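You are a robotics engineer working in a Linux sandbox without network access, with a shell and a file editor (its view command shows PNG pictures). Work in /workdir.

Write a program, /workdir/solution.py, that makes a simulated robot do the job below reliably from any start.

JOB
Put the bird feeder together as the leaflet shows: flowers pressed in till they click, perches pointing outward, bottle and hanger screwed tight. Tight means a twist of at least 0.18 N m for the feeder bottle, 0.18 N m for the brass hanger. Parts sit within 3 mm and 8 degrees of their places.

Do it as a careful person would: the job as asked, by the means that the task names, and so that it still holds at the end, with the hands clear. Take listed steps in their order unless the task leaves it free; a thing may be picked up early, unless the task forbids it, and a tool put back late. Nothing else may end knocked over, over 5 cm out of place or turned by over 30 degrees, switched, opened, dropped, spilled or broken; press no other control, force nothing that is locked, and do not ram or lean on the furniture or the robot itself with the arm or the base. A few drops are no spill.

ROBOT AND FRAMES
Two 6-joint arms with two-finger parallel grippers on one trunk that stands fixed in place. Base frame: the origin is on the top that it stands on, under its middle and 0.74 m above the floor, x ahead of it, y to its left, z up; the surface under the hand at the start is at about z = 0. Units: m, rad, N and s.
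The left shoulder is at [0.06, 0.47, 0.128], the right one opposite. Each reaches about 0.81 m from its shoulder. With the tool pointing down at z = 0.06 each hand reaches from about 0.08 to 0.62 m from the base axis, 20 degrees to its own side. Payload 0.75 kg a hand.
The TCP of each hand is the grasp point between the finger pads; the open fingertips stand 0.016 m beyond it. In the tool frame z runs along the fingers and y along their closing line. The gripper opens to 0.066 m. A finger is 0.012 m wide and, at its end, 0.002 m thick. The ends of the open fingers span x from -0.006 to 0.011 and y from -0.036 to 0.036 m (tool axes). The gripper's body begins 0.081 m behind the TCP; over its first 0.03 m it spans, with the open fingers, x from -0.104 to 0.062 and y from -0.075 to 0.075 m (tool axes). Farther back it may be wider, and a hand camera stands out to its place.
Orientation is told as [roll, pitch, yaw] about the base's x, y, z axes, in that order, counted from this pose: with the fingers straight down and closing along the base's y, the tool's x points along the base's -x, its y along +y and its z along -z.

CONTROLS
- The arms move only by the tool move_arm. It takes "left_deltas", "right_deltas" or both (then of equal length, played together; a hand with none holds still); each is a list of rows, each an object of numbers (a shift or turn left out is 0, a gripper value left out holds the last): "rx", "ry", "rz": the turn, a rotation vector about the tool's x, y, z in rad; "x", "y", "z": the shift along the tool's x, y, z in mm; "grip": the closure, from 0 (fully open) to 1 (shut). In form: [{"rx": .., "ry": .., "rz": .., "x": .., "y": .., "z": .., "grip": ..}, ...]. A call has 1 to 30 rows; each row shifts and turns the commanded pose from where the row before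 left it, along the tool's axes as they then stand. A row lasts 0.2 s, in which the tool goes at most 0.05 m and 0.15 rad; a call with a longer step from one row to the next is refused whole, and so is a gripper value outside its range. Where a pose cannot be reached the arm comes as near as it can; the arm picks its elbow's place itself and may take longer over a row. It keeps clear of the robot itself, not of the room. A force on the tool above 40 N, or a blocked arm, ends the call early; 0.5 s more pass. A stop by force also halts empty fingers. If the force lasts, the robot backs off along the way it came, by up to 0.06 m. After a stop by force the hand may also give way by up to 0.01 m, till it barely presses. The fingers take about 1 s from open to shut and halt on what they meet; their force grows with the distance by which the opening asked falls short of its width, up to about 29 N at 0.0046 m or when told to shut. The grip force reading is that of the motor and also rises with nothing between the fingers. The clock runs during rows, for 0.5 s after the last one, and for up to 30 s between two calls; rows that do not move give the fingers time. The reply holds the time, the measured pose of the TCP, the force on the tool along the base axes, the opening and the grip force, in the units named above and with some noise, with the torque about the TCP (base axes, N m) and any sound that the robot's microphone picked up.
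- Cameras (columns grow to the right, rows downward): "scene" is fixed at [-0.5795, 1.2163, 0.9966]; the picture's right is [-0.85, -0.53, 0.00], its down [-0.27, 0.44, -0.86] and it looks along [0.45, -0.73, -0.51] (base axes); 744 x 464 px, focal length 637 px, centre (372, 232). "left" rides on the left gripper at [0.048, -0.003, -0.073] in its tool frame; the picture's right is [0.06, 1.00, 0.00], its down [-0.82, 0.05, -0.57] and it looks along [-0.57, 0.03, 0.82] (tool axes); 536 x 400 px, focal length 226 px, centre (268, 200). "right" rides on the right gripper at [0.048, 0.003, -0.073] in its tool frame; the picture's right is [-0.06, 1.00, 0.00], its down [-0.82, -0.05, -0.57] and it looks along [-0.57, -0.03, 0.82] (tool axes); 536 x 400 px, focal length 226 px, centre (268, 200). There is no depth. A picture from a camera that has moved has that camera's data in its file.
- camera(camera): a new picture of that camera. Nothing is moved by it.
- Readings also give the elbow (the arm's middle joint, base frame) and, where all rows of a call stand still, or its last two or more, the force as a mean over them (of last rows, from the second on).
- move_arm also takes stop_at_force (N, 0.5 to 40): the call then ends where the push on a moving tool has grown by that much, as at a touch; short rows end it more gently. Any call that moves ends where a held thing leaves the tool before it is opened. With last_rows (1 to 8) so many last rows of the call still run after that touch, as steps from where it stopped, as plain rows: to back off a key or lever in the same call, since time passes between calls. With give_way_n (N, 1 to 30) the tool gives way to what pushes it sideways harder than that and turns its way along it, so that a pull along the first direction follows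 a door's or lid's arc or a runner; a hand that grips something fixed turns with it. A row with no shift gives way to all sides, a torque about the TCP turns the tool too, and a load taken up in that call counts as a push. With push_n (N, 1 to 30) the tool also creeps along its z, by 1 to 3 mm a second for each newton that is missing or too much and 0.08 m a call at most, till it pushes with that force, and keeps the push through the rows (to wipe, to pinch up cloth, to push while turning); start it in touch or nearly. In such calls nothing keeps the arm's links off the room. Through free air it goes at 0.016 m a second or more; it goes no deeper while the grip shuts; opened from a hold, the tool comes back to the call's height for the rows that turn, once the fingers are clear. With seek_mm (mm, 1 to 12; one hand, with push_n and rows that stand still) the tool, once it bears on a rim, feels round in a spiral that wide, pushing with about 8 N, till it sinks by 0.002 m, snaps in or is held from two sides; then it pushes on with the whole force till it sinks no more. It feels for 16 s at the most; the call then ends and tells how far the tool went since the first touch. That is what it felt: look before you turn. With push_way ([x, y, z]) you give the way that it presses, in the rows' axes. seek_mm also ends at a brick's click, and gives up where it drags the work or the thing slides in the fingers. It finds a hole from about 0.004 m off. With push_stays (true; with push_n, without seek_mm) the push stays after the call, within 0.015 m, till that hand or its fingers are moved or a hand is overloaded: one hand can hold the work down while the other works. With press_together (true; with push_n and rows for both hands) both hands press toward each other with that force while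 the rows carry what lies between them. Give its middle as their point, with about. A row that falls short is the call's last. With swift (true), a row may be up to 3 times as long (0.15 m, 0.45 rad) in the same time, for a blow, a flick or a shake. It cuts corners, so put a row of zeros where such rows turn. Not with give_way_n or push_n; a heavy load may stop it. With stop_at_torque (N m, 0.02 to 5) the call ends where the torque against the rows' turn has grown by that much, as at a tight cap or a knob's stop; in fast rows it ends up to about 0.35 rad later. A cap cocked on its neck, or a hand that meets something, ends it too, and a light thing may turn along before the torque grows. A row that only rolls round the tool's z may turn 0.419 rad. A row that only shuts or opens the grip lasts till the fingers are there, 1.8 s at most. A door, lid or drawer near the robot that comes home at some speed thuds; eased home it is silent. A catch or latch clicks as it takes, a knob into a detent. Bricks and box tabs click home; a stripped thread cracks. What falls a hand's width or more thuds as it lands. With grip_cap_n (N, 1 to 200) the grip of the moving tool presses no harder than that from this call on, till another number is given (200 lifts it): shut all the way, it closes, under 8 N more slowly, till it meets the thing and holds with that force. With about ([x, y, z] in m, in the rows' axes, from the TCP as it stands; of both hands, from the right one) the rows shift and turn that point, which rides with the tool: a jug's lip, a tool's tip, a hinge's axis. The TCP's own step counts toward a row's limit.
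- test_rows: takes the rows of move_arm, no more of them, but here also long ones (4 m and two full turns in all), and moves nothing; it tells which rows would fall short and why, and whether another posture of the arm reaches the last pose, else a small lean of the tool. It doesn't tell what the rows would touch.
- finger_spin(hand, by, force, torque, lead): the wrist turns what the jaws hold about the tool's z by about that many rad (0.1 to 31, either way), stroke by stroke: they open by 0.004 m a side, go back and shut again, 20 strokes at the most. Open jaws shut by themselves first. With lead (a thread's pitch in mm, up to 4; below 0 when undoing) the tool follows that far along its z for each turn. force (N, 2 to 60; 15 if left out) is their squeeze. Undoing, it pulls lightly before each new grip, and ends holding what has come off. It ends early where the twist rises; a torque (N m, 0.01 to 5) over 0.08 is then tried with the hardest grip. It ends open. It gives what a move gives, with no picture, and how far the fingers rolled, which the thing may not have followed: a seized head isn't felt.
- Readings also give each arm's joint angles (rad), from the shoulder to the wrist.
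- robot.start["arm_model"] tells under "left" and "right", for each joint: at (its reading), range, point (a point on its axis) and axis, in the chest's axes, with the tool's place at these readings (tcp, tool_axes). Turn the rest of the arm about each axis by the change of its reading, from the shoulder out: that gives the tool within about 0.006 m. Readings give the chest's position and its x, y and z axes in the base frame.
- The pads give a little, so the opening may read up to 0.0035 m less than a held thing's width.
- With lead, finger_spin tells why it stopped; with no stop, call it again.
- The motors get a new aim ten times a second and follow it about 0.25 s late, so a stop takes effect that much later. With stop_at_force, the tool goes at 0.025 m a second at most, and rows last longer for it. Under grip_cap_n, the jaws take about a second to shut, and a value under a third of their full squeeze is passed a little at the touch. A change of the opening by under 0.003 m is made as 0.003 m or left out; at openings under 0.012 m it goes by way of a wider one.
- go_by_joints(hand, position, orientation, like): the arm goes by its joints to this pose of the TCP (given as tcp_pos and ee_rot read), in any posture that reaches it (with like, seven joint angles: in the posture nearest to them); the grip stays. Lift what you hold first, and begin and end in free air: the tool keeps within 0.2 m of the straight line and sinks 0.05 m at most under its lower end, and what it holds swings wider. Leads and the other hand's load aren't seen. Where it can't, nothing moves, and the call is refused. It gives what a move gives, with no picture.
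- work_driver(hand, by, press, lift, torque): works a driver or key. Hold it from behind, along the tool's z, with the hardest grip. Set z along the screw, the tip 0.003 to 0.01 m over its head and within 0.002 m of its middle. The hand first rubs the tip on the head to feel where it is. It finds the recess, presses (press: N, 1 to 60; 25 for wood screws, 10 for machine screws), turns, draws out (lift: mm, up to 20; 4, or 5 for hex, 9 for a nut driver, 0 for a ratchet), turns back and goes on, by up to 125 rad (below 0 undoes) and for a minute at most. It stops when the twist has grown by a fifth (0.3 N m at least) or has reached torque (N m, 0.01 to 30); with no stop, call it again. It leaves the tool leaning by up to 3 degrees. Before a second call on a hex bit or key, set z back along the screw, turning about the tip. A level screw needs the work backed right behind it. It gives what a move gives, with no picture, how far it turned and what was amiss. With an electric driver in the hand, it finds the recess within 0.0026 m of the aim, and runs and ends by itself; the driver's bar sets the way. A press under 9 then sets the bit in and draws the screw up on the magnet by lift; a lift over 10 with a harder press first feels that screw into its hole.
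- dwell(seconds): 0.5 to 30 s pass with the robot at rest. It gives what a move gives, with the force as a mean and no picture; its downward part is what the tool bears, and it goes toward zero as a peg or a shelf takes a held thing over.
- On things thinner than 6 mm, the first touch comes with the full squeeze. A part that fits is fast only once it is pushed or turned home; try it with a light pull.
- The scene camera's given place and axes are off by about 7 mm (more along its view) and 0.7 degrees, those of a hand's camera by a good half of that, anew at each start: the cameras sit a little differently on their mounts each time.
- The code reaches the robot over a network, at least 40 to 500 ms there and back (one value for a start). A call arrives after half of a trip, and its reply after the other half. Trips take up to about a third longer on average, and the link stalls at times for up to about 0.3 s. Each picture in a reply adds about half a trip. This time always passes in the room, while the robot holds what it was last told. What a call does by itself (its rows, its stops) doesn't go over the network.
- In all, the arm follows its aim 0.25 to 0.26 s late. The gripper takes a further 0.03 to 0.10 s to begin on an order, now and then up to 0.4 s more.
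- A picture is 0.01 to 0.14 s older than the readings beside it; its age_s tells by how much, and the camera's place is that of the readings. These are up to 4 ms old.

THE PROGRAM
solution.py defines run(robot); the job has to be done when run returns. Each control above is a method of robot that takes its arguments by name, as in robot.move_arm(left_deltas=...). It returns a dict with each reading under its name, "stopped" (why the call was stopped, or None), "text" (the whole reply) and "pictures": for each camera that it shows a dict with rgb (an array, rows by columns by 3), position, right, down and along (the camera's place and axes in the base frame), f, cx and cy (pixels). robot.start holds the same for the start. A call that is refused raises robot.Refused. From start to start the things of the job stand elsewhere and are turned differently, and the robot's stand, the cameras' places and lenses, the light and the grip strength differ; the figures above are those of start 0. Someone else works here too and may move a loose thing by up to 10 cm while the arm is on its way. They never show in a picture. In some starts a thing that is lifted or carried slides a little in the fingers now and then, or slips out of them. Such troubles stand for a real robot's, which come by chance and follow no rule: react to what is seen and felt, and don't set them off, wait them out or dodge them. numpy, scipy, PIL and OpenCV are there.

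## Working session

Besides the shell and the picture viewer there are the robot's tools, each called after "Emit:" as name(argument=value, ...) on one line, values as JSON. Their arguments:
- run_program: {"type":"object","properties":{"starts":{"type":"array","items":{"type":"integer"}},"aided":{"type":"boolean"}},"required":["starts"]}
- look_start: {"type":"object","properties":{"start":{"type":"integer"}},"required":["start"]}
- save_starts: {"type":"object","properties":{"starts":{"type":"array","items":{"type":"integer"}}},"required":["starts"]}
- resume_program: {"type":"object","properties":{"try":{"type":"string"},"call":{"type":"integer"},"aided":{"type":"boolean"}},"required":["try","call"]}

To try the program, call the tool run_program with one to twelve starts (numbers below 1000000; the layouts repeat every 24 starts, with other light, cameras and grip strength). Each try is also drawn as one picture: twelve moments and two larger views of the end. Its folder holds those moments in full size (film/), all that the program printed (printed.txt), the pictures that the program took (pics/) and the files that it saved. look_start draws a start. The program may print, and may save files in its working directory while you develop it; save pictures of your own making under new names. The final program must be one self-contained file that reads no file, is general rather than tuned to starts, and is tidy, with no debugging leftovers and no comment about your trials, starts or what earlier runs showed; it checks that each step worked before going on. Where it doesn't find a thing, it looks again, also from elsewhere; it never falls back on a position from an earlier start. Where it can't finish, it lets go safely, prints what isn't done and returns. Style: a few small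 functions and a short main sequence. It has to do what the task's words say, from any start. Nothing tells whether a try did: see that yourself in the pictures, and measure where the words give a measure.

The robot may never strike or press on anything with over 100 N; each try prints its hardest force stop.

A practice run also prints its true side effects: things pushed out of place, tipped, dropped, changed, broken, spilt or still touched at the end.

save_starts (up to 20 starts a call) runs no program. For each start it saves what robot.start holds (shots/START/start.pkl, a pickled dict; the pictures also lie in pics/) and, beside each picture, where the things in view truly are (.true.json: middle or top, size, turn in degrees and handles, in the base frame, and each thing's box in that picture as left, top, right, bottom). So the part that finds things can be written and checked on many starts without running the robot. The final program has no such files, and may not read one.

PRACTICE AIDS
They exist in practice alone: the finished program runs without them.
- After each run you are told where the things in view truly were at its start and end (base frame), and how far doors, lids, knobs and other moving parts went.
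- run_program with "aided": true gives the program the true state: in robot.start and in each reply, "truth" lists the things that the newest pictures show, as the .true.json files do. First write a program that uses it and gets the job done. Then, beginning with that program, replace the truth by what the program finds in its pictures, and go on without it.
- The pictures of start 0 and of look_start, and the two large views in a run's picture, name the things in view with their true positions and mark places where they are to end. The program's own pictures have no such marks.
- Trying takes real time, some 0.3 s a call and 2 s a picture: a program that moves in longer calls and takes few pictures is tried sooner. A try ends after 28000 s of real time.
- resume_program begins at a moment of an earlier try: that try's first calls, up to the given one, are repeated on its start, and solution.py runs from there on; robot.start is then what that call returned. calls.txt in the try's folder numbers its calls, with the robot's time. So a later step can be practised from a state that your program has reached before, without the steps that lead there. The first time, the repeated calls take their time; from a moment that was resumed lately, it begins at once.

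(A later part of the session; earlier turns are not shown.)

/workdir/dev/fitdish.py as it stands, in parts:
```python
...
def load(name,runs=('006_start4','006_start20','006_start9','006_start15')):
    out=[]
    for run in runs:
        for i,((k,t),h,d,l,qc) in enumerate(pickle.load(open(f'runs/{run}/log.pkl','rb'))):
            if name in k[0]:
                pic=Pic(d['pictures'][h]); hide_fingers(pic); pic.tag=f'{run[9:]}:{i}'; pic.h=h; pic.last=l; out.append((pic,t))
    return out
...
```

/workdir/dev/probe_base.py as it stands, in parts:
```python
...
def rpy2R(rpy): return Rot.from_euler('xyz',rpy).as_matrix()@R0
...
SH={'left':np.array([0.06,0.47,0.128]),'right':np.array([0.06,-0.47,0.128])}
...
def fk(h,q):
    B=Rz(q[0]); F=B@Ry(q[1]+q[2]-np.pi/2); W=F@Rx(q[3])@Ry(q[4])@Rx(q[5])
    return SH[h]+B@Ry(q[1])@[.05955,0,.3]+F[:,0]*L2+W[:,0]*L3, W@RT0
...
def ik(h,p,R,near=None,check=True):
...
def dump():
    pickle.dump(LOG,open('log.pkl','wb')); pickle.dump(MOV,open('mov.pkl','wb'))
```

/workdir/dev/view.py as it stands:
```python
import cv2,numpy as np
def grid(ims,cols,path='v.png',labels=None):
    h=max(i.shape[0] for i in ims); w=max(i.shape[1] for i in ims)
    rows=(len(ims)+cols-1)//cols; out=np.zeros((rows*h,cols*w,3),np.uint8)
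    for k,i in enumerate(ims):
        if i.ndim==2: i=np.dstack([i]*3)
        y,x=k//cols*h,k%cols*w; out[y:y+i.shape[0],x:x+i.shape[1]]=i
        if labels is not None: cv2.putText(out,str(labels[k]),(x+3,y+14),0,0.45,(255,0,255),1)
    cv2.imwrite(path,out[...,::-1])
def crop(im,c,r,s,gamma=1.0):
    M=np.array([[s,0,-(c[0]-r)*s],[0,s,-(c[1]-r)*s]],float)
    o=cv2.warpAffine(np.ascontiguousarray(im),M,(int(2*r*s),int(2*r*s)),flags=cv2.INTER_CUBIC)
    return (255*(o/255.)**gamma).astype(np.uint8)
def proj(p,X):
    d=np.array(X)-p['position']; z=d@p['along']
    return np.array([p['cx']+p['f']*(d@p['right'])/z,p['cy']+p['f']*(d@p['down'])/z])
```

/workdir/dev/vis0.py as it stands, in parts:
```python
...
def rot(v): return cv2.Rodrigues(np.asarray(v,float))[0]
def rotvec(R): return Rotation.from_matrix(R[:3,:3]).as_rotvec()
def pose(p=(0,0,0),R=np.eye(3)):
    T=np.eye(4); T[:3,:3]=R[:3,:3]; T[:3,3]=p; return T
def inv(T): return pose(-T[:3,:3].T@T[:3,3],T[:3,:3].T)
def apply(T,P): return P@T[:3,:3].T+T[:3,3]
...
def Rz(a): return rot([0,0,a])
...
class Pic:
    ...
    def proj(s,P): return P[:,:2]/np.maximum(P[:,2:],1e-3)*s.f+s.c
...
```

```bash
cd /workdir; cat > dev/kin3.py <<'E'
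import sys,os,pickle; sys.path.insert(0,'/workdir/dev')
from vis0 import *
os.chdir('/tmp'); import probe_base as pb; os.chdir('/workdir')
from scipy.optimize import least_squares
D=pickle.load(open('dev/kin2.pkl','rb'))
def frames(h,q):
    T=pose(pb.SH[h]); out=[]
    for ax,a,off in [(2,q[0],[0,0,0]),(1,q[1],[0,0,0]),(1,q[2]-np.pi/2,[.05955,0,.3]),(0,q[3],[.2,0,0]),(1,q[4],[.1,0,0]),(0,q[5],[.1047,0,0])]:
        T=T@pose(off,rot(np.eye(3)[ax]*a)); out.append((T,ax))
    return out,T@pose([.0951,0,0],pb.RT0)
def torque(h,q):
    F,Tt=frames(h,q)
    ms=[(1,0.8,[0.02,0,.2]),(2,0.4,[.1,0,0]),(3,0.3,[.05,0,0]),(4,0.1,[.05,0,0]),(5,0.6,[.0,0,0.02])]
    t=np.zeros(6)
    for j,(T,ax) in enumerate(F):
        for k,m,c in ms:
            if k>=j: t[j]+=T[:3,ax]@np.cross(apply(F[k][0],np.array(c))-T[:3,3],[0,0,-9.81*m])
    return t
def prep(run,h):
    O=[o for o in D if o['run']==run and o['h']==h and o['rms']<0.5]
    for o in O:
        l=o['last']; sg=1 if h=='right' else -1
        o['tool']=pose(l[h+'_tcp_pos'],pb.rpy2R(l[h+'_ee_rot'])); o['qr']=np.array(l[h+'_joint angles'])[[0,1,3,4,5,6]]*[sg,1,1,sg,1,sg]
        o['q']=pb.ik(h,o['tool'][:3,3],o['tool'][:3,:3],o['qr'],False); o['tau']=torque(h,o['q'])
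        o['mount']=inv(o['tool'])@o['cam']; o['W']=np.linalg.cholesky(np.linalg.inv(np.linalg.inv(o['H'])*0.3+np.diag([1e-4]*3+[1e-3]*3)**2)).T
    return O
def six(x): return pose(x[:3],rot(x[3:]))
def model(h,o,x,use):
    q=o['q']+x[:6]+x[6:12]*o['tau']+x[27:33]*np.tanh(o['tau']/0.05)+x[33:39]*np.sin(o['q'])+x[39:45]*np.cos(o['q'])
    return six(x[18:24])@pose(*pb.fk(h,q))@o['mount']@six(x[12:18])
def res(x,h,O,sd,raw=False):
    out=[]
    for o in O:
        t=o['t']; Td=pose([t['centre'][0]+x[24],t['centre'][1]+x[25],0.001],Rz(np.radians(t['yaw'])+x[26]))
        E=inv(o['T'])@inv(model(h,o,x,0))@Td; e=np.r_[E[:3,3],rotvec(E)]
        out.append(e if raw else o['W']@e)
    return np.array(out) if raw else np.r_[np.concatenate(out),x/sd]
if __name__=='__main__':
  for run in ['007_start2','007_start6','007_start26','007_start30'][:2]:
    for h in ['left','right']:
        O=prep(run,h)
        for name,sd in [('off',[.05]*6+[1e-7]*6+[.004]*3+[.007]*3+[1e-7]*6+[3e-4,3e-4,.005]+[1e-7]*18),('off+sag',[.05]*6+[.02]*6+[.004]*3+[.007]*3+[1e-7]*6+[3e-4,3e-4,.005]+[1e-7]*18),('off+sag+base',[.05]*6+[.02]*6+[.004]*3+[.007]*3+[.01]*3+[.03]*3+[3e-4,3e-4,.005]+[1e-7]*18),('all',[.05]*6+[.02]*6+[.004]*3+[.007]*3+[.01]*3+[.03]*3+[3e-4,3e-4,.005]+[.02]*18)]:
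            sd=np.array(sd); free=sd>1e-6
            def f(y): x=np.zeros(45); x[free]=y; return res(x,h,O,sd)
            y=np.zeros(free.sum())
            for it in range(3):
                r=f(y); J=np.array([(f(y+1e-6*e)-r)/1e-6 for e in np.eye(len(y))]).T; y-=np.linalg.lstsq(J,r,rcond=None)[0]
            x=np.zeros(45); x[free]=y; e=res(x,h,O,sd,True)
            print(run,h,len(O),name,'rms mm',(e[:,:3].std(0)*1000).round(2),'deg',np.degrees(e[:,3:].std(0)).round(2))
            print('    off',(x[:6]*1000).round(),'sag',(x[6:12]*1000).round(1),'mount',(x[12:18]*1000).round(1),'base',(x[18:24]*1000).round(1), (x[27:]*1000).round() if name=='all' else '')
E
time python3 dev/kin3.py
```

```text
007_start2 left 33 off rms mm [0.6  0.32 0.38] deg [0.21 0.19 0.09]
    off [ -1.  -0.   6.  -3. -14. -10.] sag [0. 0. 0. 0. 0. 0.] mount [ 1.7  4.   3.1  3.6 -1.  -0.5] base [0. 0. 0. 0. 0. 0.] 
007_start2 left 33 off+sag rms mm [0.58 0.29 0.47] deg [0.2  0.19 0.07]
    off [ -1.   1.   2.  -3. -13. -10.] sag [  0.   -0.3   0.8   5.7   1.9 -28.8] mount [ 1.8  3.3  3.9  2.4 -1.7 -0.3] base [0. 0. 0. 0. 0. 0.] 
007_start2 left 33 off+sag+base rms mm [0.55 0.33 0.47] deg [0.2  0.19 0.06]
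    off [  0.  -1.   2.  -2. -12. -11.] sag [ -0.   -0.2   0.5   1.4   0.  -31.7] mount [ 1.6  4.   3.3  3.7 -1.1  0.7] base [-1.2 -1.  -0.4 -4.   5.5  4.8] 
007_start2 left 33 all rms mm [0.48 0.29 0.43] deg [0.2  0.19 0.07]
    off [  4.   4. -11.   4. -12. -10.] sag [-0.  -3.5  5.2  5.3  2.4 -0.4] mount [ 1.6  3.5  4.3  3.1 -0.6 -0.2] base [-1.  -1.   1.3 -5.7  4.3  5.2] [-0.  1. -2.  0. -0. -3.  5. 25. -1.  4.  2.  0.  0.  9. -5. -7. -3. -0.]
007_start2 right 32 off rms mm [1.68 0.96 0.77] deg [0.41 0.22 0.22]
    off [  6.   1.   8. -24.  -6.  11.] sag [0. 0. 0. 0. 0. 0.] mount [ 0.7 -0.5  2.6 -7.8 -2.6  6.6] base [0. 0. 0. 0. 0. 0.] 
007_start2 right 32 off+sag rms mm [1.73 0.89 0.92] deg [0.4  0.24 0.2 ]
    off [  6.   8.  11. -24.  -3.  14.] sag [ 0.  -0.8 -2.5  2.2  6.1 19.6] mount [ 0.5 -0.9  3.1 -8.6 -0.7  3.8] base [0. 0. 0. 0. 0. 0.] 
007_start2 right 32 off+sag+base rms mm [1.71 0.89 0.87] deg [0.38 0.21 0.19]
    off [  7.   6.  11. -25.  -1.  19.] sag [-0.  -0.4 -2.5 -2.4  1.8 16.6] mount [ 0.3  0.2  2.  -6.2  1.6 -0.1] base [ 0.9 -0.3 -1.1  7.2  2.2  6.2] 
007_start2 right 32 all rms mm [1.44 0.69 0.71] deg [0.37 0.23 0.21]
    off [-22. -17.   8. -20.  -1.  16.] sag [  0.    5.7  -4.5 -10.7  -9.6   2.5] mount [ 0.5  0.4  1.7 -5.7 -1.   3. ] base [ 2.4 -1.7 -3.7  1.3  5.2  1.2] [ -0.  -3.   1.   1.   1.  -0.  31. -29.   1.  -1.   4.   1.  17.  -3.  -6.  -7.  -0.  -0.]
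007_start6 left 34 off rms mm [0.6  0.34 0.45] deg [0.19 0.19 0.09]
    off [ 16.   5.   8. -55. -16. -66.] sag [0. 0. 0. 0. 0. 0.] mount [-2.7 -2.8  3.   0.6  1.2 -3.4] base [0. 0. 0. 0. 0. 0.] 
007_start6 left 34 off+sag rms mm [0.62 0.28 0.53] deg [0.19 0.18 0.08]
    off [ 16.   3.   3. -55. -15. -64.] sag [  0.   -0.1   1.3   6.3   5.6 -14.3] mount [-2.6 -3.7  4.1 -0.7  1.6 -5.6] base [0. 0. 0. 0. 0. 0.] 
007_start6 left 34 off+sag+base rms mm [0.6  0.26 0.43] deg [0.18 0.16 0.07]
    off [ 12.   6.   4. -56. -13. -68.] sag [ 0.  -0.3  0.1 -0.4  0.4 -3.4] mount [-2.2 -2.8  2.6 -0.  -0.8 -3.7] base [ 1.   3.9 -3.2 -1.5 -6.9  2. ] 
007_start6 left 34 all rms mm [0.5  0.24 0.42] deg [0.17 0.14 0.07]
    off [ 23.   3.   7. -59. -18. -66.] sag [ 0.   0.8 -1.2  5.   4.8 -0.6] mount [-2.2 -3.1  3.2 -0.3  0.  -5.9] base [ 1.7  3.5 -1.8 -4.4 -8.7  2.8] [-0.  0.  1. -0. -0. -0. 12. -3. -1.  1.  7.  0. -3.  0. -3.  3. -1.  0.]
007_start6 right 32 off rms mm [0.41 0.52 0.36] deg [0.29 0.21 0.12]
    off [ -19.    2.   -0.   71.  -12. -111.] sag [0. 0. 0. 0. 0. 0.] mount [-1.7 -1.7  5.5 -2.7  6.1 -2.7] base [0. 0. 0. 0. 0. 0.] 
007_start6 right 32 off+sag rms mm [0.44 0.45 0.42] deg [0.32 0.21 0.1 ]
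    off [ -19.   -1.    1.   72.  -12. -111.] sag [ 0.   0.   0.1  6.3  2.6 19.8] mount [-1.7 -2.1  6.2 -3.5  6.1 -2.8] base [0. 0. 0. 0. 0. 0.] 
007_start6 right 32 off+sag+base rms mm [0.43 0.39 0.35] deg [0.24 0.21 0.12]
    off [ -17.    7.   -0.   72.  -10. -105.] sag [ 0.  -0.1 -0.5  2.1 -1.  18.4] mount [-2.  -1.   5.  -1.4  8.8 -5.5] base [-0.1 -1.9  0.1  9.9 -4.3 -7.7] 
007_start6 right 32 all rms mm [0.37 0.37 0.3 ] deg [0.22 0.21 0.12]
    off [ -26.   -1.    2.   74.  -12. -106.] sag [-0.   1.6 -1.6  3.6 -0.  -1.3] mount [-1.9 -1.   5.4 -1.2  7.9 -4.3] base [ 0.3 -1.8  1.3 11.9 -5.1 -8.8] [ 0. -0.  0.  0.  1.  1. 10. -4. -1.  1.  4.  1.  3.  3. -4. -3. -3. -0.]
real	0m14.027s
user	0m14.268s
sys	0m0.093s
```

```bash
cd /workdir; python3 - <<'E'
import sys; sys.path.insert(0,'dev')
from view import *
import pickle
L=pickle.load(open(f'runs/007_start6/log.pkl','rb'))
F=[(k,h,d,l) for k,h,d,l,qc in L if k[0][0]=='finger']
grid([(255*(d['pictures'][h]['rgb']/255)**0.55).astype(np.uint8) for k,h,d,l in F],3,labels=[f"{h} g{k[1]} {l[h+'_opening']} F{l[h+'_grasp_force']}" for k,h,d,l in F])
E
grep grip runs/007_start6/out.txt | cut -c1-20,100-200 | head -8
```

```text
l grip t=69.8 cmd [43.8] T [0.12, 0.03, -0.07] op 0.066 0.1 q [-0.04  0.41  1.46 -0.02  1.8  -0.04] 
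l grip t=71.0 cmd [40.9] T [-0.01, -0.4, 0.0] op 0.0499 0.0 q [-0.04  0.41  1.46 -0.02  1.8  -0.04] 
l grip t=72.2 cmd [4] T [-0.14, 0.04, -0.05] op 0.033 0.0 q [-0.04  0.41  1.46 -0.02  1.8  -0.04] 
l grip t=73.5 cmd [40.9] T [-0.1, -0.07, 0.01] op 0.0169 0.0 q [-0.04  0.41  1.46 -0.02  1.8  -0.04] 
l grip t=74.6 cmd [44. ] T [0.03, 0.36, 0.0] op 0.006 0.1 q [-0.04  0.41  1.46 -0.02  1.8  -0.04] 
l grip t=75.8 cmd [41.7] T [0.0, 0.03, 0.02] op 0.0 18.7 q [-0.04  0.41  1.46 -0.02  1.8  -0.04] 
l grip t=77.7 cmd [41.1] T [0.03, 0.07, -0.02] op 0.0655 0.0 q [-0.04  0.41  1.46 -0.02  1.8  -0.04] 
r grip t=151.5 cmd [.   3.2] T [-0.02, -0.48, -0.02] op 0.066 0.1 q [0.04 0.41 1.46 0.02 1.79 0.05] 
```

View /workdir/v.png

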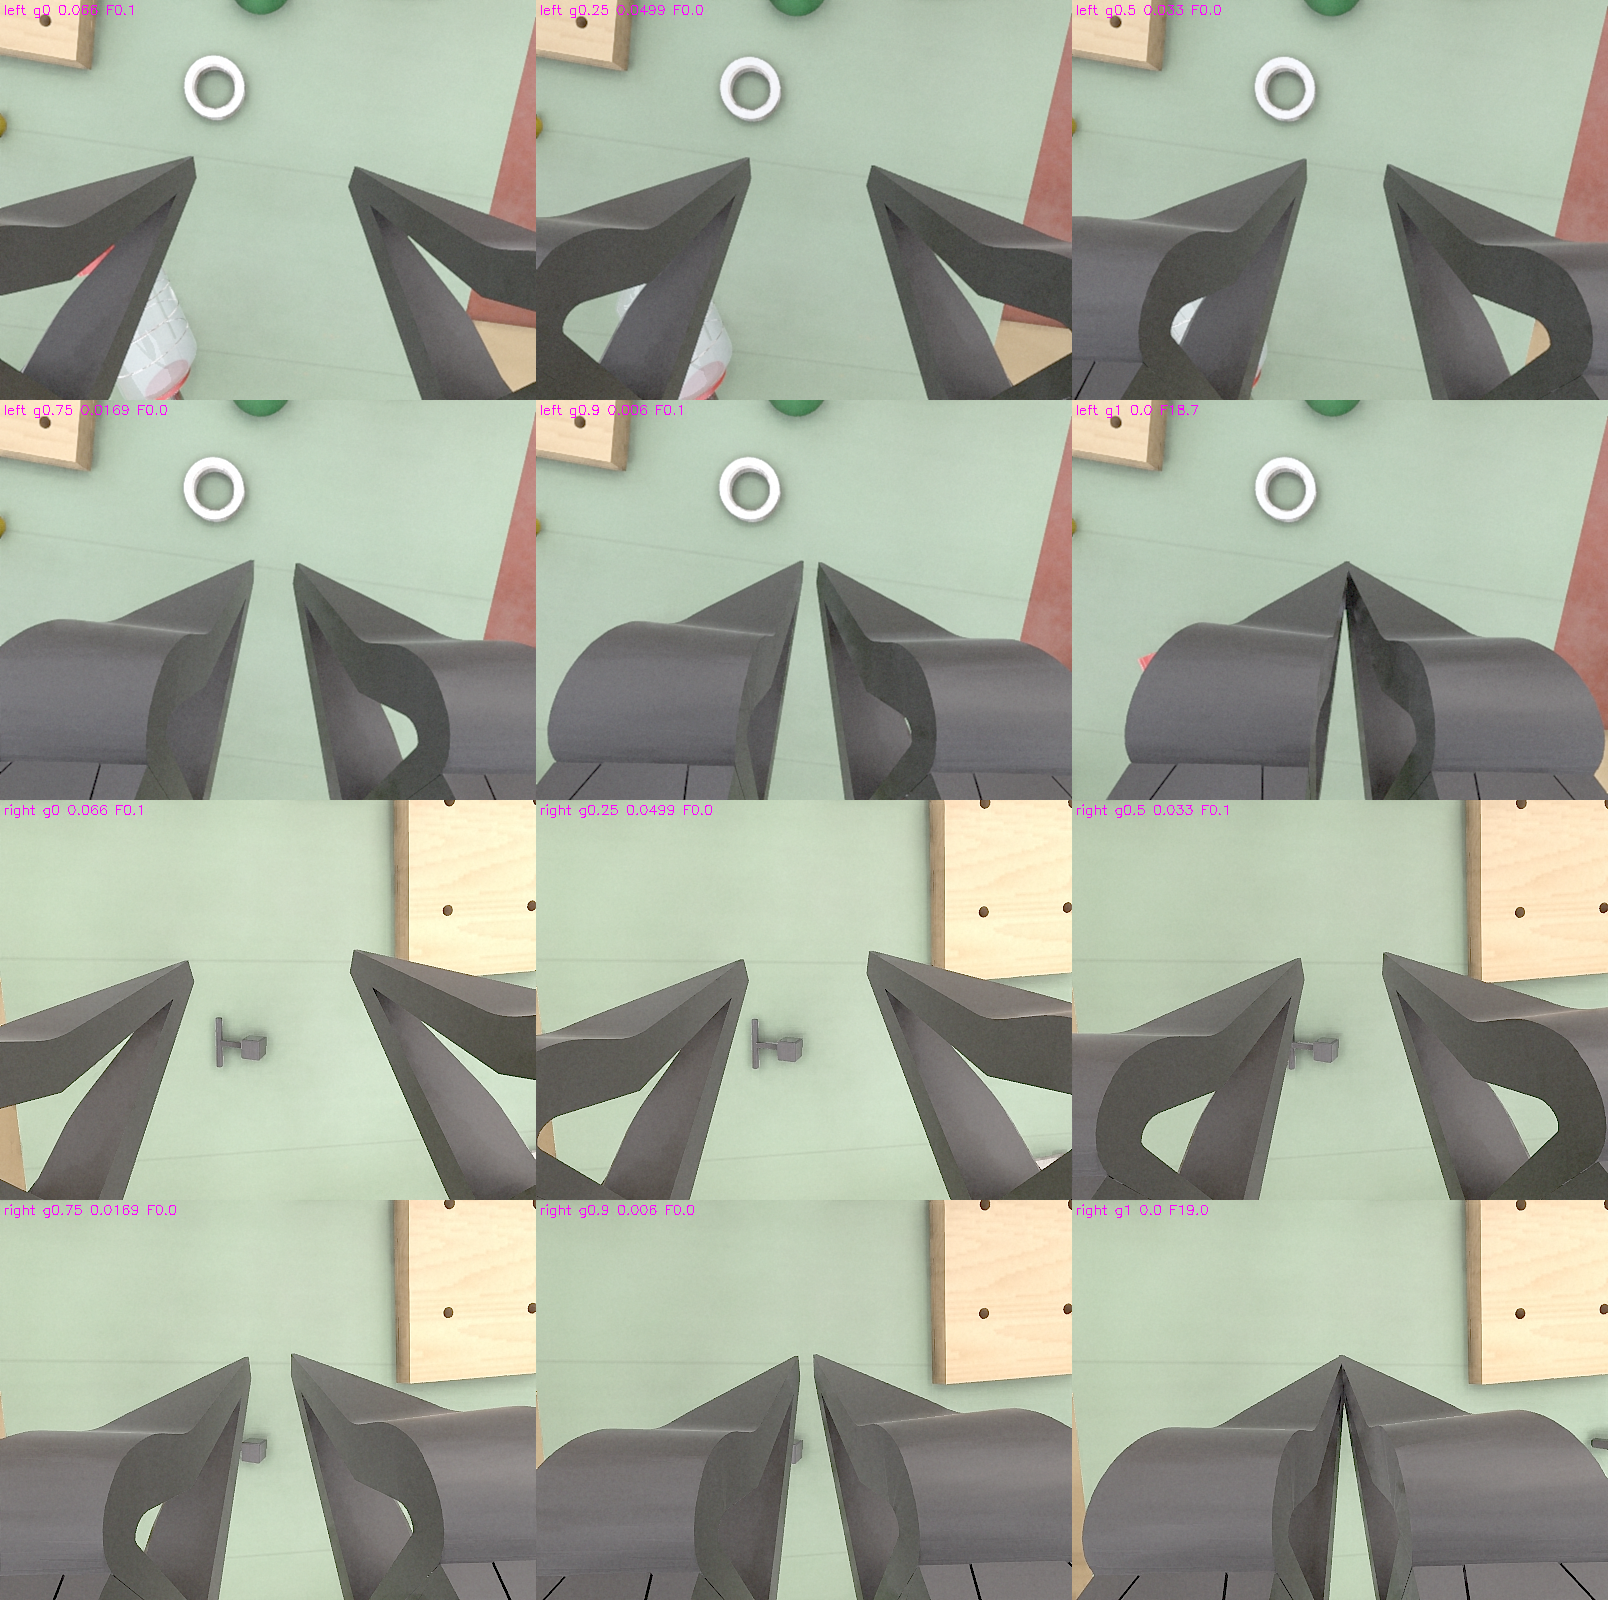

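```bash
cd /workdir; cat > dev/fing.py <<'E'
import sys; sys.path.insert(0,'dev')
from kin3 import *
from fitdish import *
sd=np.array([.05]*6+[1e-7]*6+[.004]*3+[.007]*3+[1e-7]*6+[3e-4,3e-4,.005]+[1e-7]*18); free=sd>1e-6
CAL={}
for run in ['007_start2','007_start6','007_start26','007_start30']:
    for h in ['left','right']:
        O=prep(run,h)
        for rep in range(2):
            def f(y): x=np.zeros(45); x[free]=y; return res(x,h,O,sd)
            y=np.zeros(free.sum())
            for it in range(3):
                r=f(y); J=np.array([(f(y+1e-6*e)-r)/1e-6 for e in np.eye(len(y))]).T; y-=np.linalg.lstsq(J,r,rcond=None)[0]
            x=np.zeros(45); x[free]=y; e=res(x,h,O,sd,True)
            n=np.linalg.norm(e[:,:3],axis=1); O=[o for o,v in zip(O,n) if v<0.0025]
        print(run,h,len(O),'rms mm',(e[:,:3].std(0)*1000).round(2),'deg',np.degrees(e[:,3:].std(0)).round(2),'off',(x[:6]*1000).round(),'mount',(x[12:18]*1000).round(1))
        M=np.mean([o['mount'] for o in O],0); CAL[run,h]=(x,M@six(x[12:18]),M)
print(CAL[run,'left'][2],CAL[run,'right'][2])
pickle.dump(CAL,open('dev/cal.pkl','wb'))
E
python3 dev/fing.py
cat > dev/fing2.py <<'E'
import sys; sys.path.insert(0,'dev')
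from fitdish import *
from scipy.optimize import least_squares
CAL=pickle.load(open('dev/cal.pkl','rb'))
# silhouette points of fingers: outer edge, tip, inner edge; back-projected as planes
for (run,h),(x,M,M0) in CAL.items():
    rows=[]
    for pic,g in load('finger',[run]):
        if pic.h!=h: continue
        op=pic.last[h+'_opening']
        if op<0.01: continue
        m=(pic.l<0.6).astype(np.uint8); m[:135]=0; n,lab,st,_=cv2.connectedComponentsWithStats(m)
        for side in(-1,1):
            u=pic.proj(apply(inv(M),np.array([[0.008,side*(op/2+0.003),0.0]])))[0].astype(int)
            mm=(lab==lab[u[1],u[0]]).astype(np.uint8)
            c=max(cv2.findContours(mm,cv2.RETR_EXTERNAL,cv2.CHAIN_APPROX_NONE)[0],key=len)[:,0].astype(float)
            top=c[np.argmin(c[:,1]+side*0.3*c[:,0])]
            sel={'outer':(side*(c[:,0]-top[0])>8)&(side*(c[:,0]-top[0])<70)&(c[:,1]<top[1]+50),'inner':(c[:,1]>top[1]+30)&(c[:,1]<top[1]+150)&(side*(c[:,0]-top[0])<(c[:,1]-top[1])*0.6),'tip':(c[:,1]>top[1]+3)&(c[:,1]<top[1]+15)&(side*(c[:,0]-top[0])<2)}
            L={}
            for k,s in sel.items():
                v=cv2.fitLine(c[s].astype(np.float32),cv2.DIST_HUBER,0,.01,.01)[:,0]; nn=np.array([v[1],-v[0]]); 
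                if k=='outer': nn*=-np.sign(nn[1])
                else: nn*=-np.sign(nn[0])*side
                L[k]=np.r_[nn,-nn@v[2:]-0.5]
            def ray(u): d=M[:3,:3]@np.r_[(u-pic.c)/pic.f,1]; return d/np.linalg.norm(d)
            def meet(a,b): p=np.cross(L[a],L[b]); return p[:2]/p[2]
            def plane(k):
                l=L[k]; nn=M[:3,:3]@np.r_[l[:2]*pic.f,l[2]+l[:2]@pic.c]; return nn/np.linalg.norm(nn)
            o=(M[:3,3]-[0,side*op/2,0])*[1,side,1]
            rows.append((o,ray(meet('outer','tip'))*[1,side,1],ray(meet('inner','tip'))*[1,side,1],plane('outer')*[1,side,1],plane('inner')*[1,side,1],side))
    def tri(k):
        A=sum(np.eye(3)-np.outer(r[k],r[k]) for r in rows if True); b=sum((np.eye(3)-np.outer(r[k],r[k]))@r[0] for r in rows); return np.linalg.solve(A,b)*1000
    def line(k,z):
        A=np.array([r[k][:2] for r in rows]); b=np.array([r[k]@r[0]-r[k][2]*z for r in rows]); return np.linalg.lstsq(A,b,rcond=None)[0]*1000
    print(run,h,'near tip',tri(1).round(1),'far tip',tri(2).round(1),'outer@10,-10',line(3,0.01).round(1),line(3,-0.01).round(1),'inner@10,-30',line(4,0.01).round(1),line(4,-0.03).round(1))
E
python3 dev/fing2.py
```

```text
007_start2 left 32 rms mm [0.41 0.31 0.34] deg [0.21 0.19 0.08] off [ -1.  -0.   6.  -3. -14. -10.] mount [ 1.6  4.   3.1  3.5 -0.7 -0.9]
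007_start2 right 27 rms mm [0.73 0.34 0.34] deg [0.43 0.24 0.15] off [  5.   1.   8. -24.  -6.  12.] mount [ 0.8 -0.4  3.  -6.8 -3.1  6.9]
007_start6 left 33 rms mm [0.48 0.32 0.37] deg [0.19 0.18 0.09] off [ 16.   5.   8. -55. -16. -66.] mount [-2.6 -2.8  3.   0.7  1.  -3.1]
007_start6 right 31 rms mm [0.42 0.34 0.33] deg [0.3  0.22 0.13] off [ -19.    1.    1.   71.  -12. -112.] mount [-1.6 -1.8  5.6 -2.9  5.6 -2.1]
007_start26 left 33 rms mm [0.51 0.34 0.41] deg [0.17 0.18 0.07] off [ -1.   3.   4.  -3. -13.  -3.] mount [ 1.3  0.8 -6.   2.3  0.9  3.3]
007_start26 right 27 rms mm [0.3  0.38 0.46] deg [0.2  0.12 0.11] off [  4.   3.   6. -23.  -4.  10.] mount [-1.1 -1.4  3.9 -0.5 -2.8  3.5]
007_start30 left 32 rms mm [0.53 0.43 0.35] deg [0.2  0.18 0.09] off [ 15.   5.   7. -54. -16. -60.] mount [ 3.  -5.6 -0.4  4.   1.9 -5.1]
007_start30 right 25 rms mm [0.49 0.52 0.49] deg [0.3  0.29 0.08] off [ -19.    3.   -0.   72.  -13. -121.] mount [-2.8 -3.2 -2.4 -4.   1.4  1.1]
[[ 0.0591 -0.8172 -0.5734  0.0478]
 [ 0.9983  0.0483  0.0341 -0.0027]
 [-0.0001 -0.5744  0.8186 -0.0727]
 [ 0.      0.      0.      1.    ]] [[-0.0602 -0.8167 -0.5739  0.0477]
 [ 0.9982 -0.0491 -0.0349  0.003 ]
 [ 0.0004 -0.5749  0.8182 -0.073 ]
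 [ 0.      0.      0.      1.    ]]
007_start2 left near tip [ 9.2  0.1 15. ] far tip [ 7.4 -2.9  2.2] outer@10,-10 [9.6 4.7] [13.8 13.2] inner@10,-30 [-3.7  1.2] [-10.7   0.7]
007_start2 right near tip [ 8.7  0.4 16.9] far tip [-1.5  0.3 16.8] outer@10,-10 [10.   3.9] [14.1 12.4] inner@10,-30 [-3.8  0.9] [-18.    4.8]
007_start6 left near tip [ 8.6  0.1 16.2] far tip [-1.8  0.1 16.6] outer@10,-10 [8.7 5.7] [12.6 14.6] inner@10,-30 [-4.6  0.9] [-19.4   5. ]
007_start6 right near tip [19.7 -5.  -9. ] far tip [ 22.6 -10.4 -30.8] outer@10,-10 [9.1 6.6] [17.9  2.4] inner@10,-30 [-8.3  1. ] [ 6.2 -3.8]
007_start26 left near tip [ 9.5 -0.4 14.2] far tip [ 7.3 -2.8  1.2] outer@10,-10 [9.5 3.7] [13.7 12.1] inner@10,-30 [-2.8  0.6] [-1.1 -2.3]
007_start26 right near tip [ 8.5  0.3 16.9] far tip [-0.9 -0.2 15.1] outer@10,-10 [9.6 4. ] [13.4 13.3] inner@10,-30 [-3.9  0.7] [-18.1   4.6]
007_start30 left near tip [ 9.7 -0.3 15.1] far tip [-1.9  0.  16. ] outer@10,-10 [9.5 4.6] [13.5 13.3] inner@10,-30 [-3.9  0.7] [-18.3   4.6]
007_start30 right near tip [ 35.6 -10.  -41.8] far tip [ 44.7 -16.6 -61.2] outer@10,-10 [-2.6 35.2] [ 9.5 24.5] inner@10,-30 [-15.    5.5] [13.1 -5.4]
```

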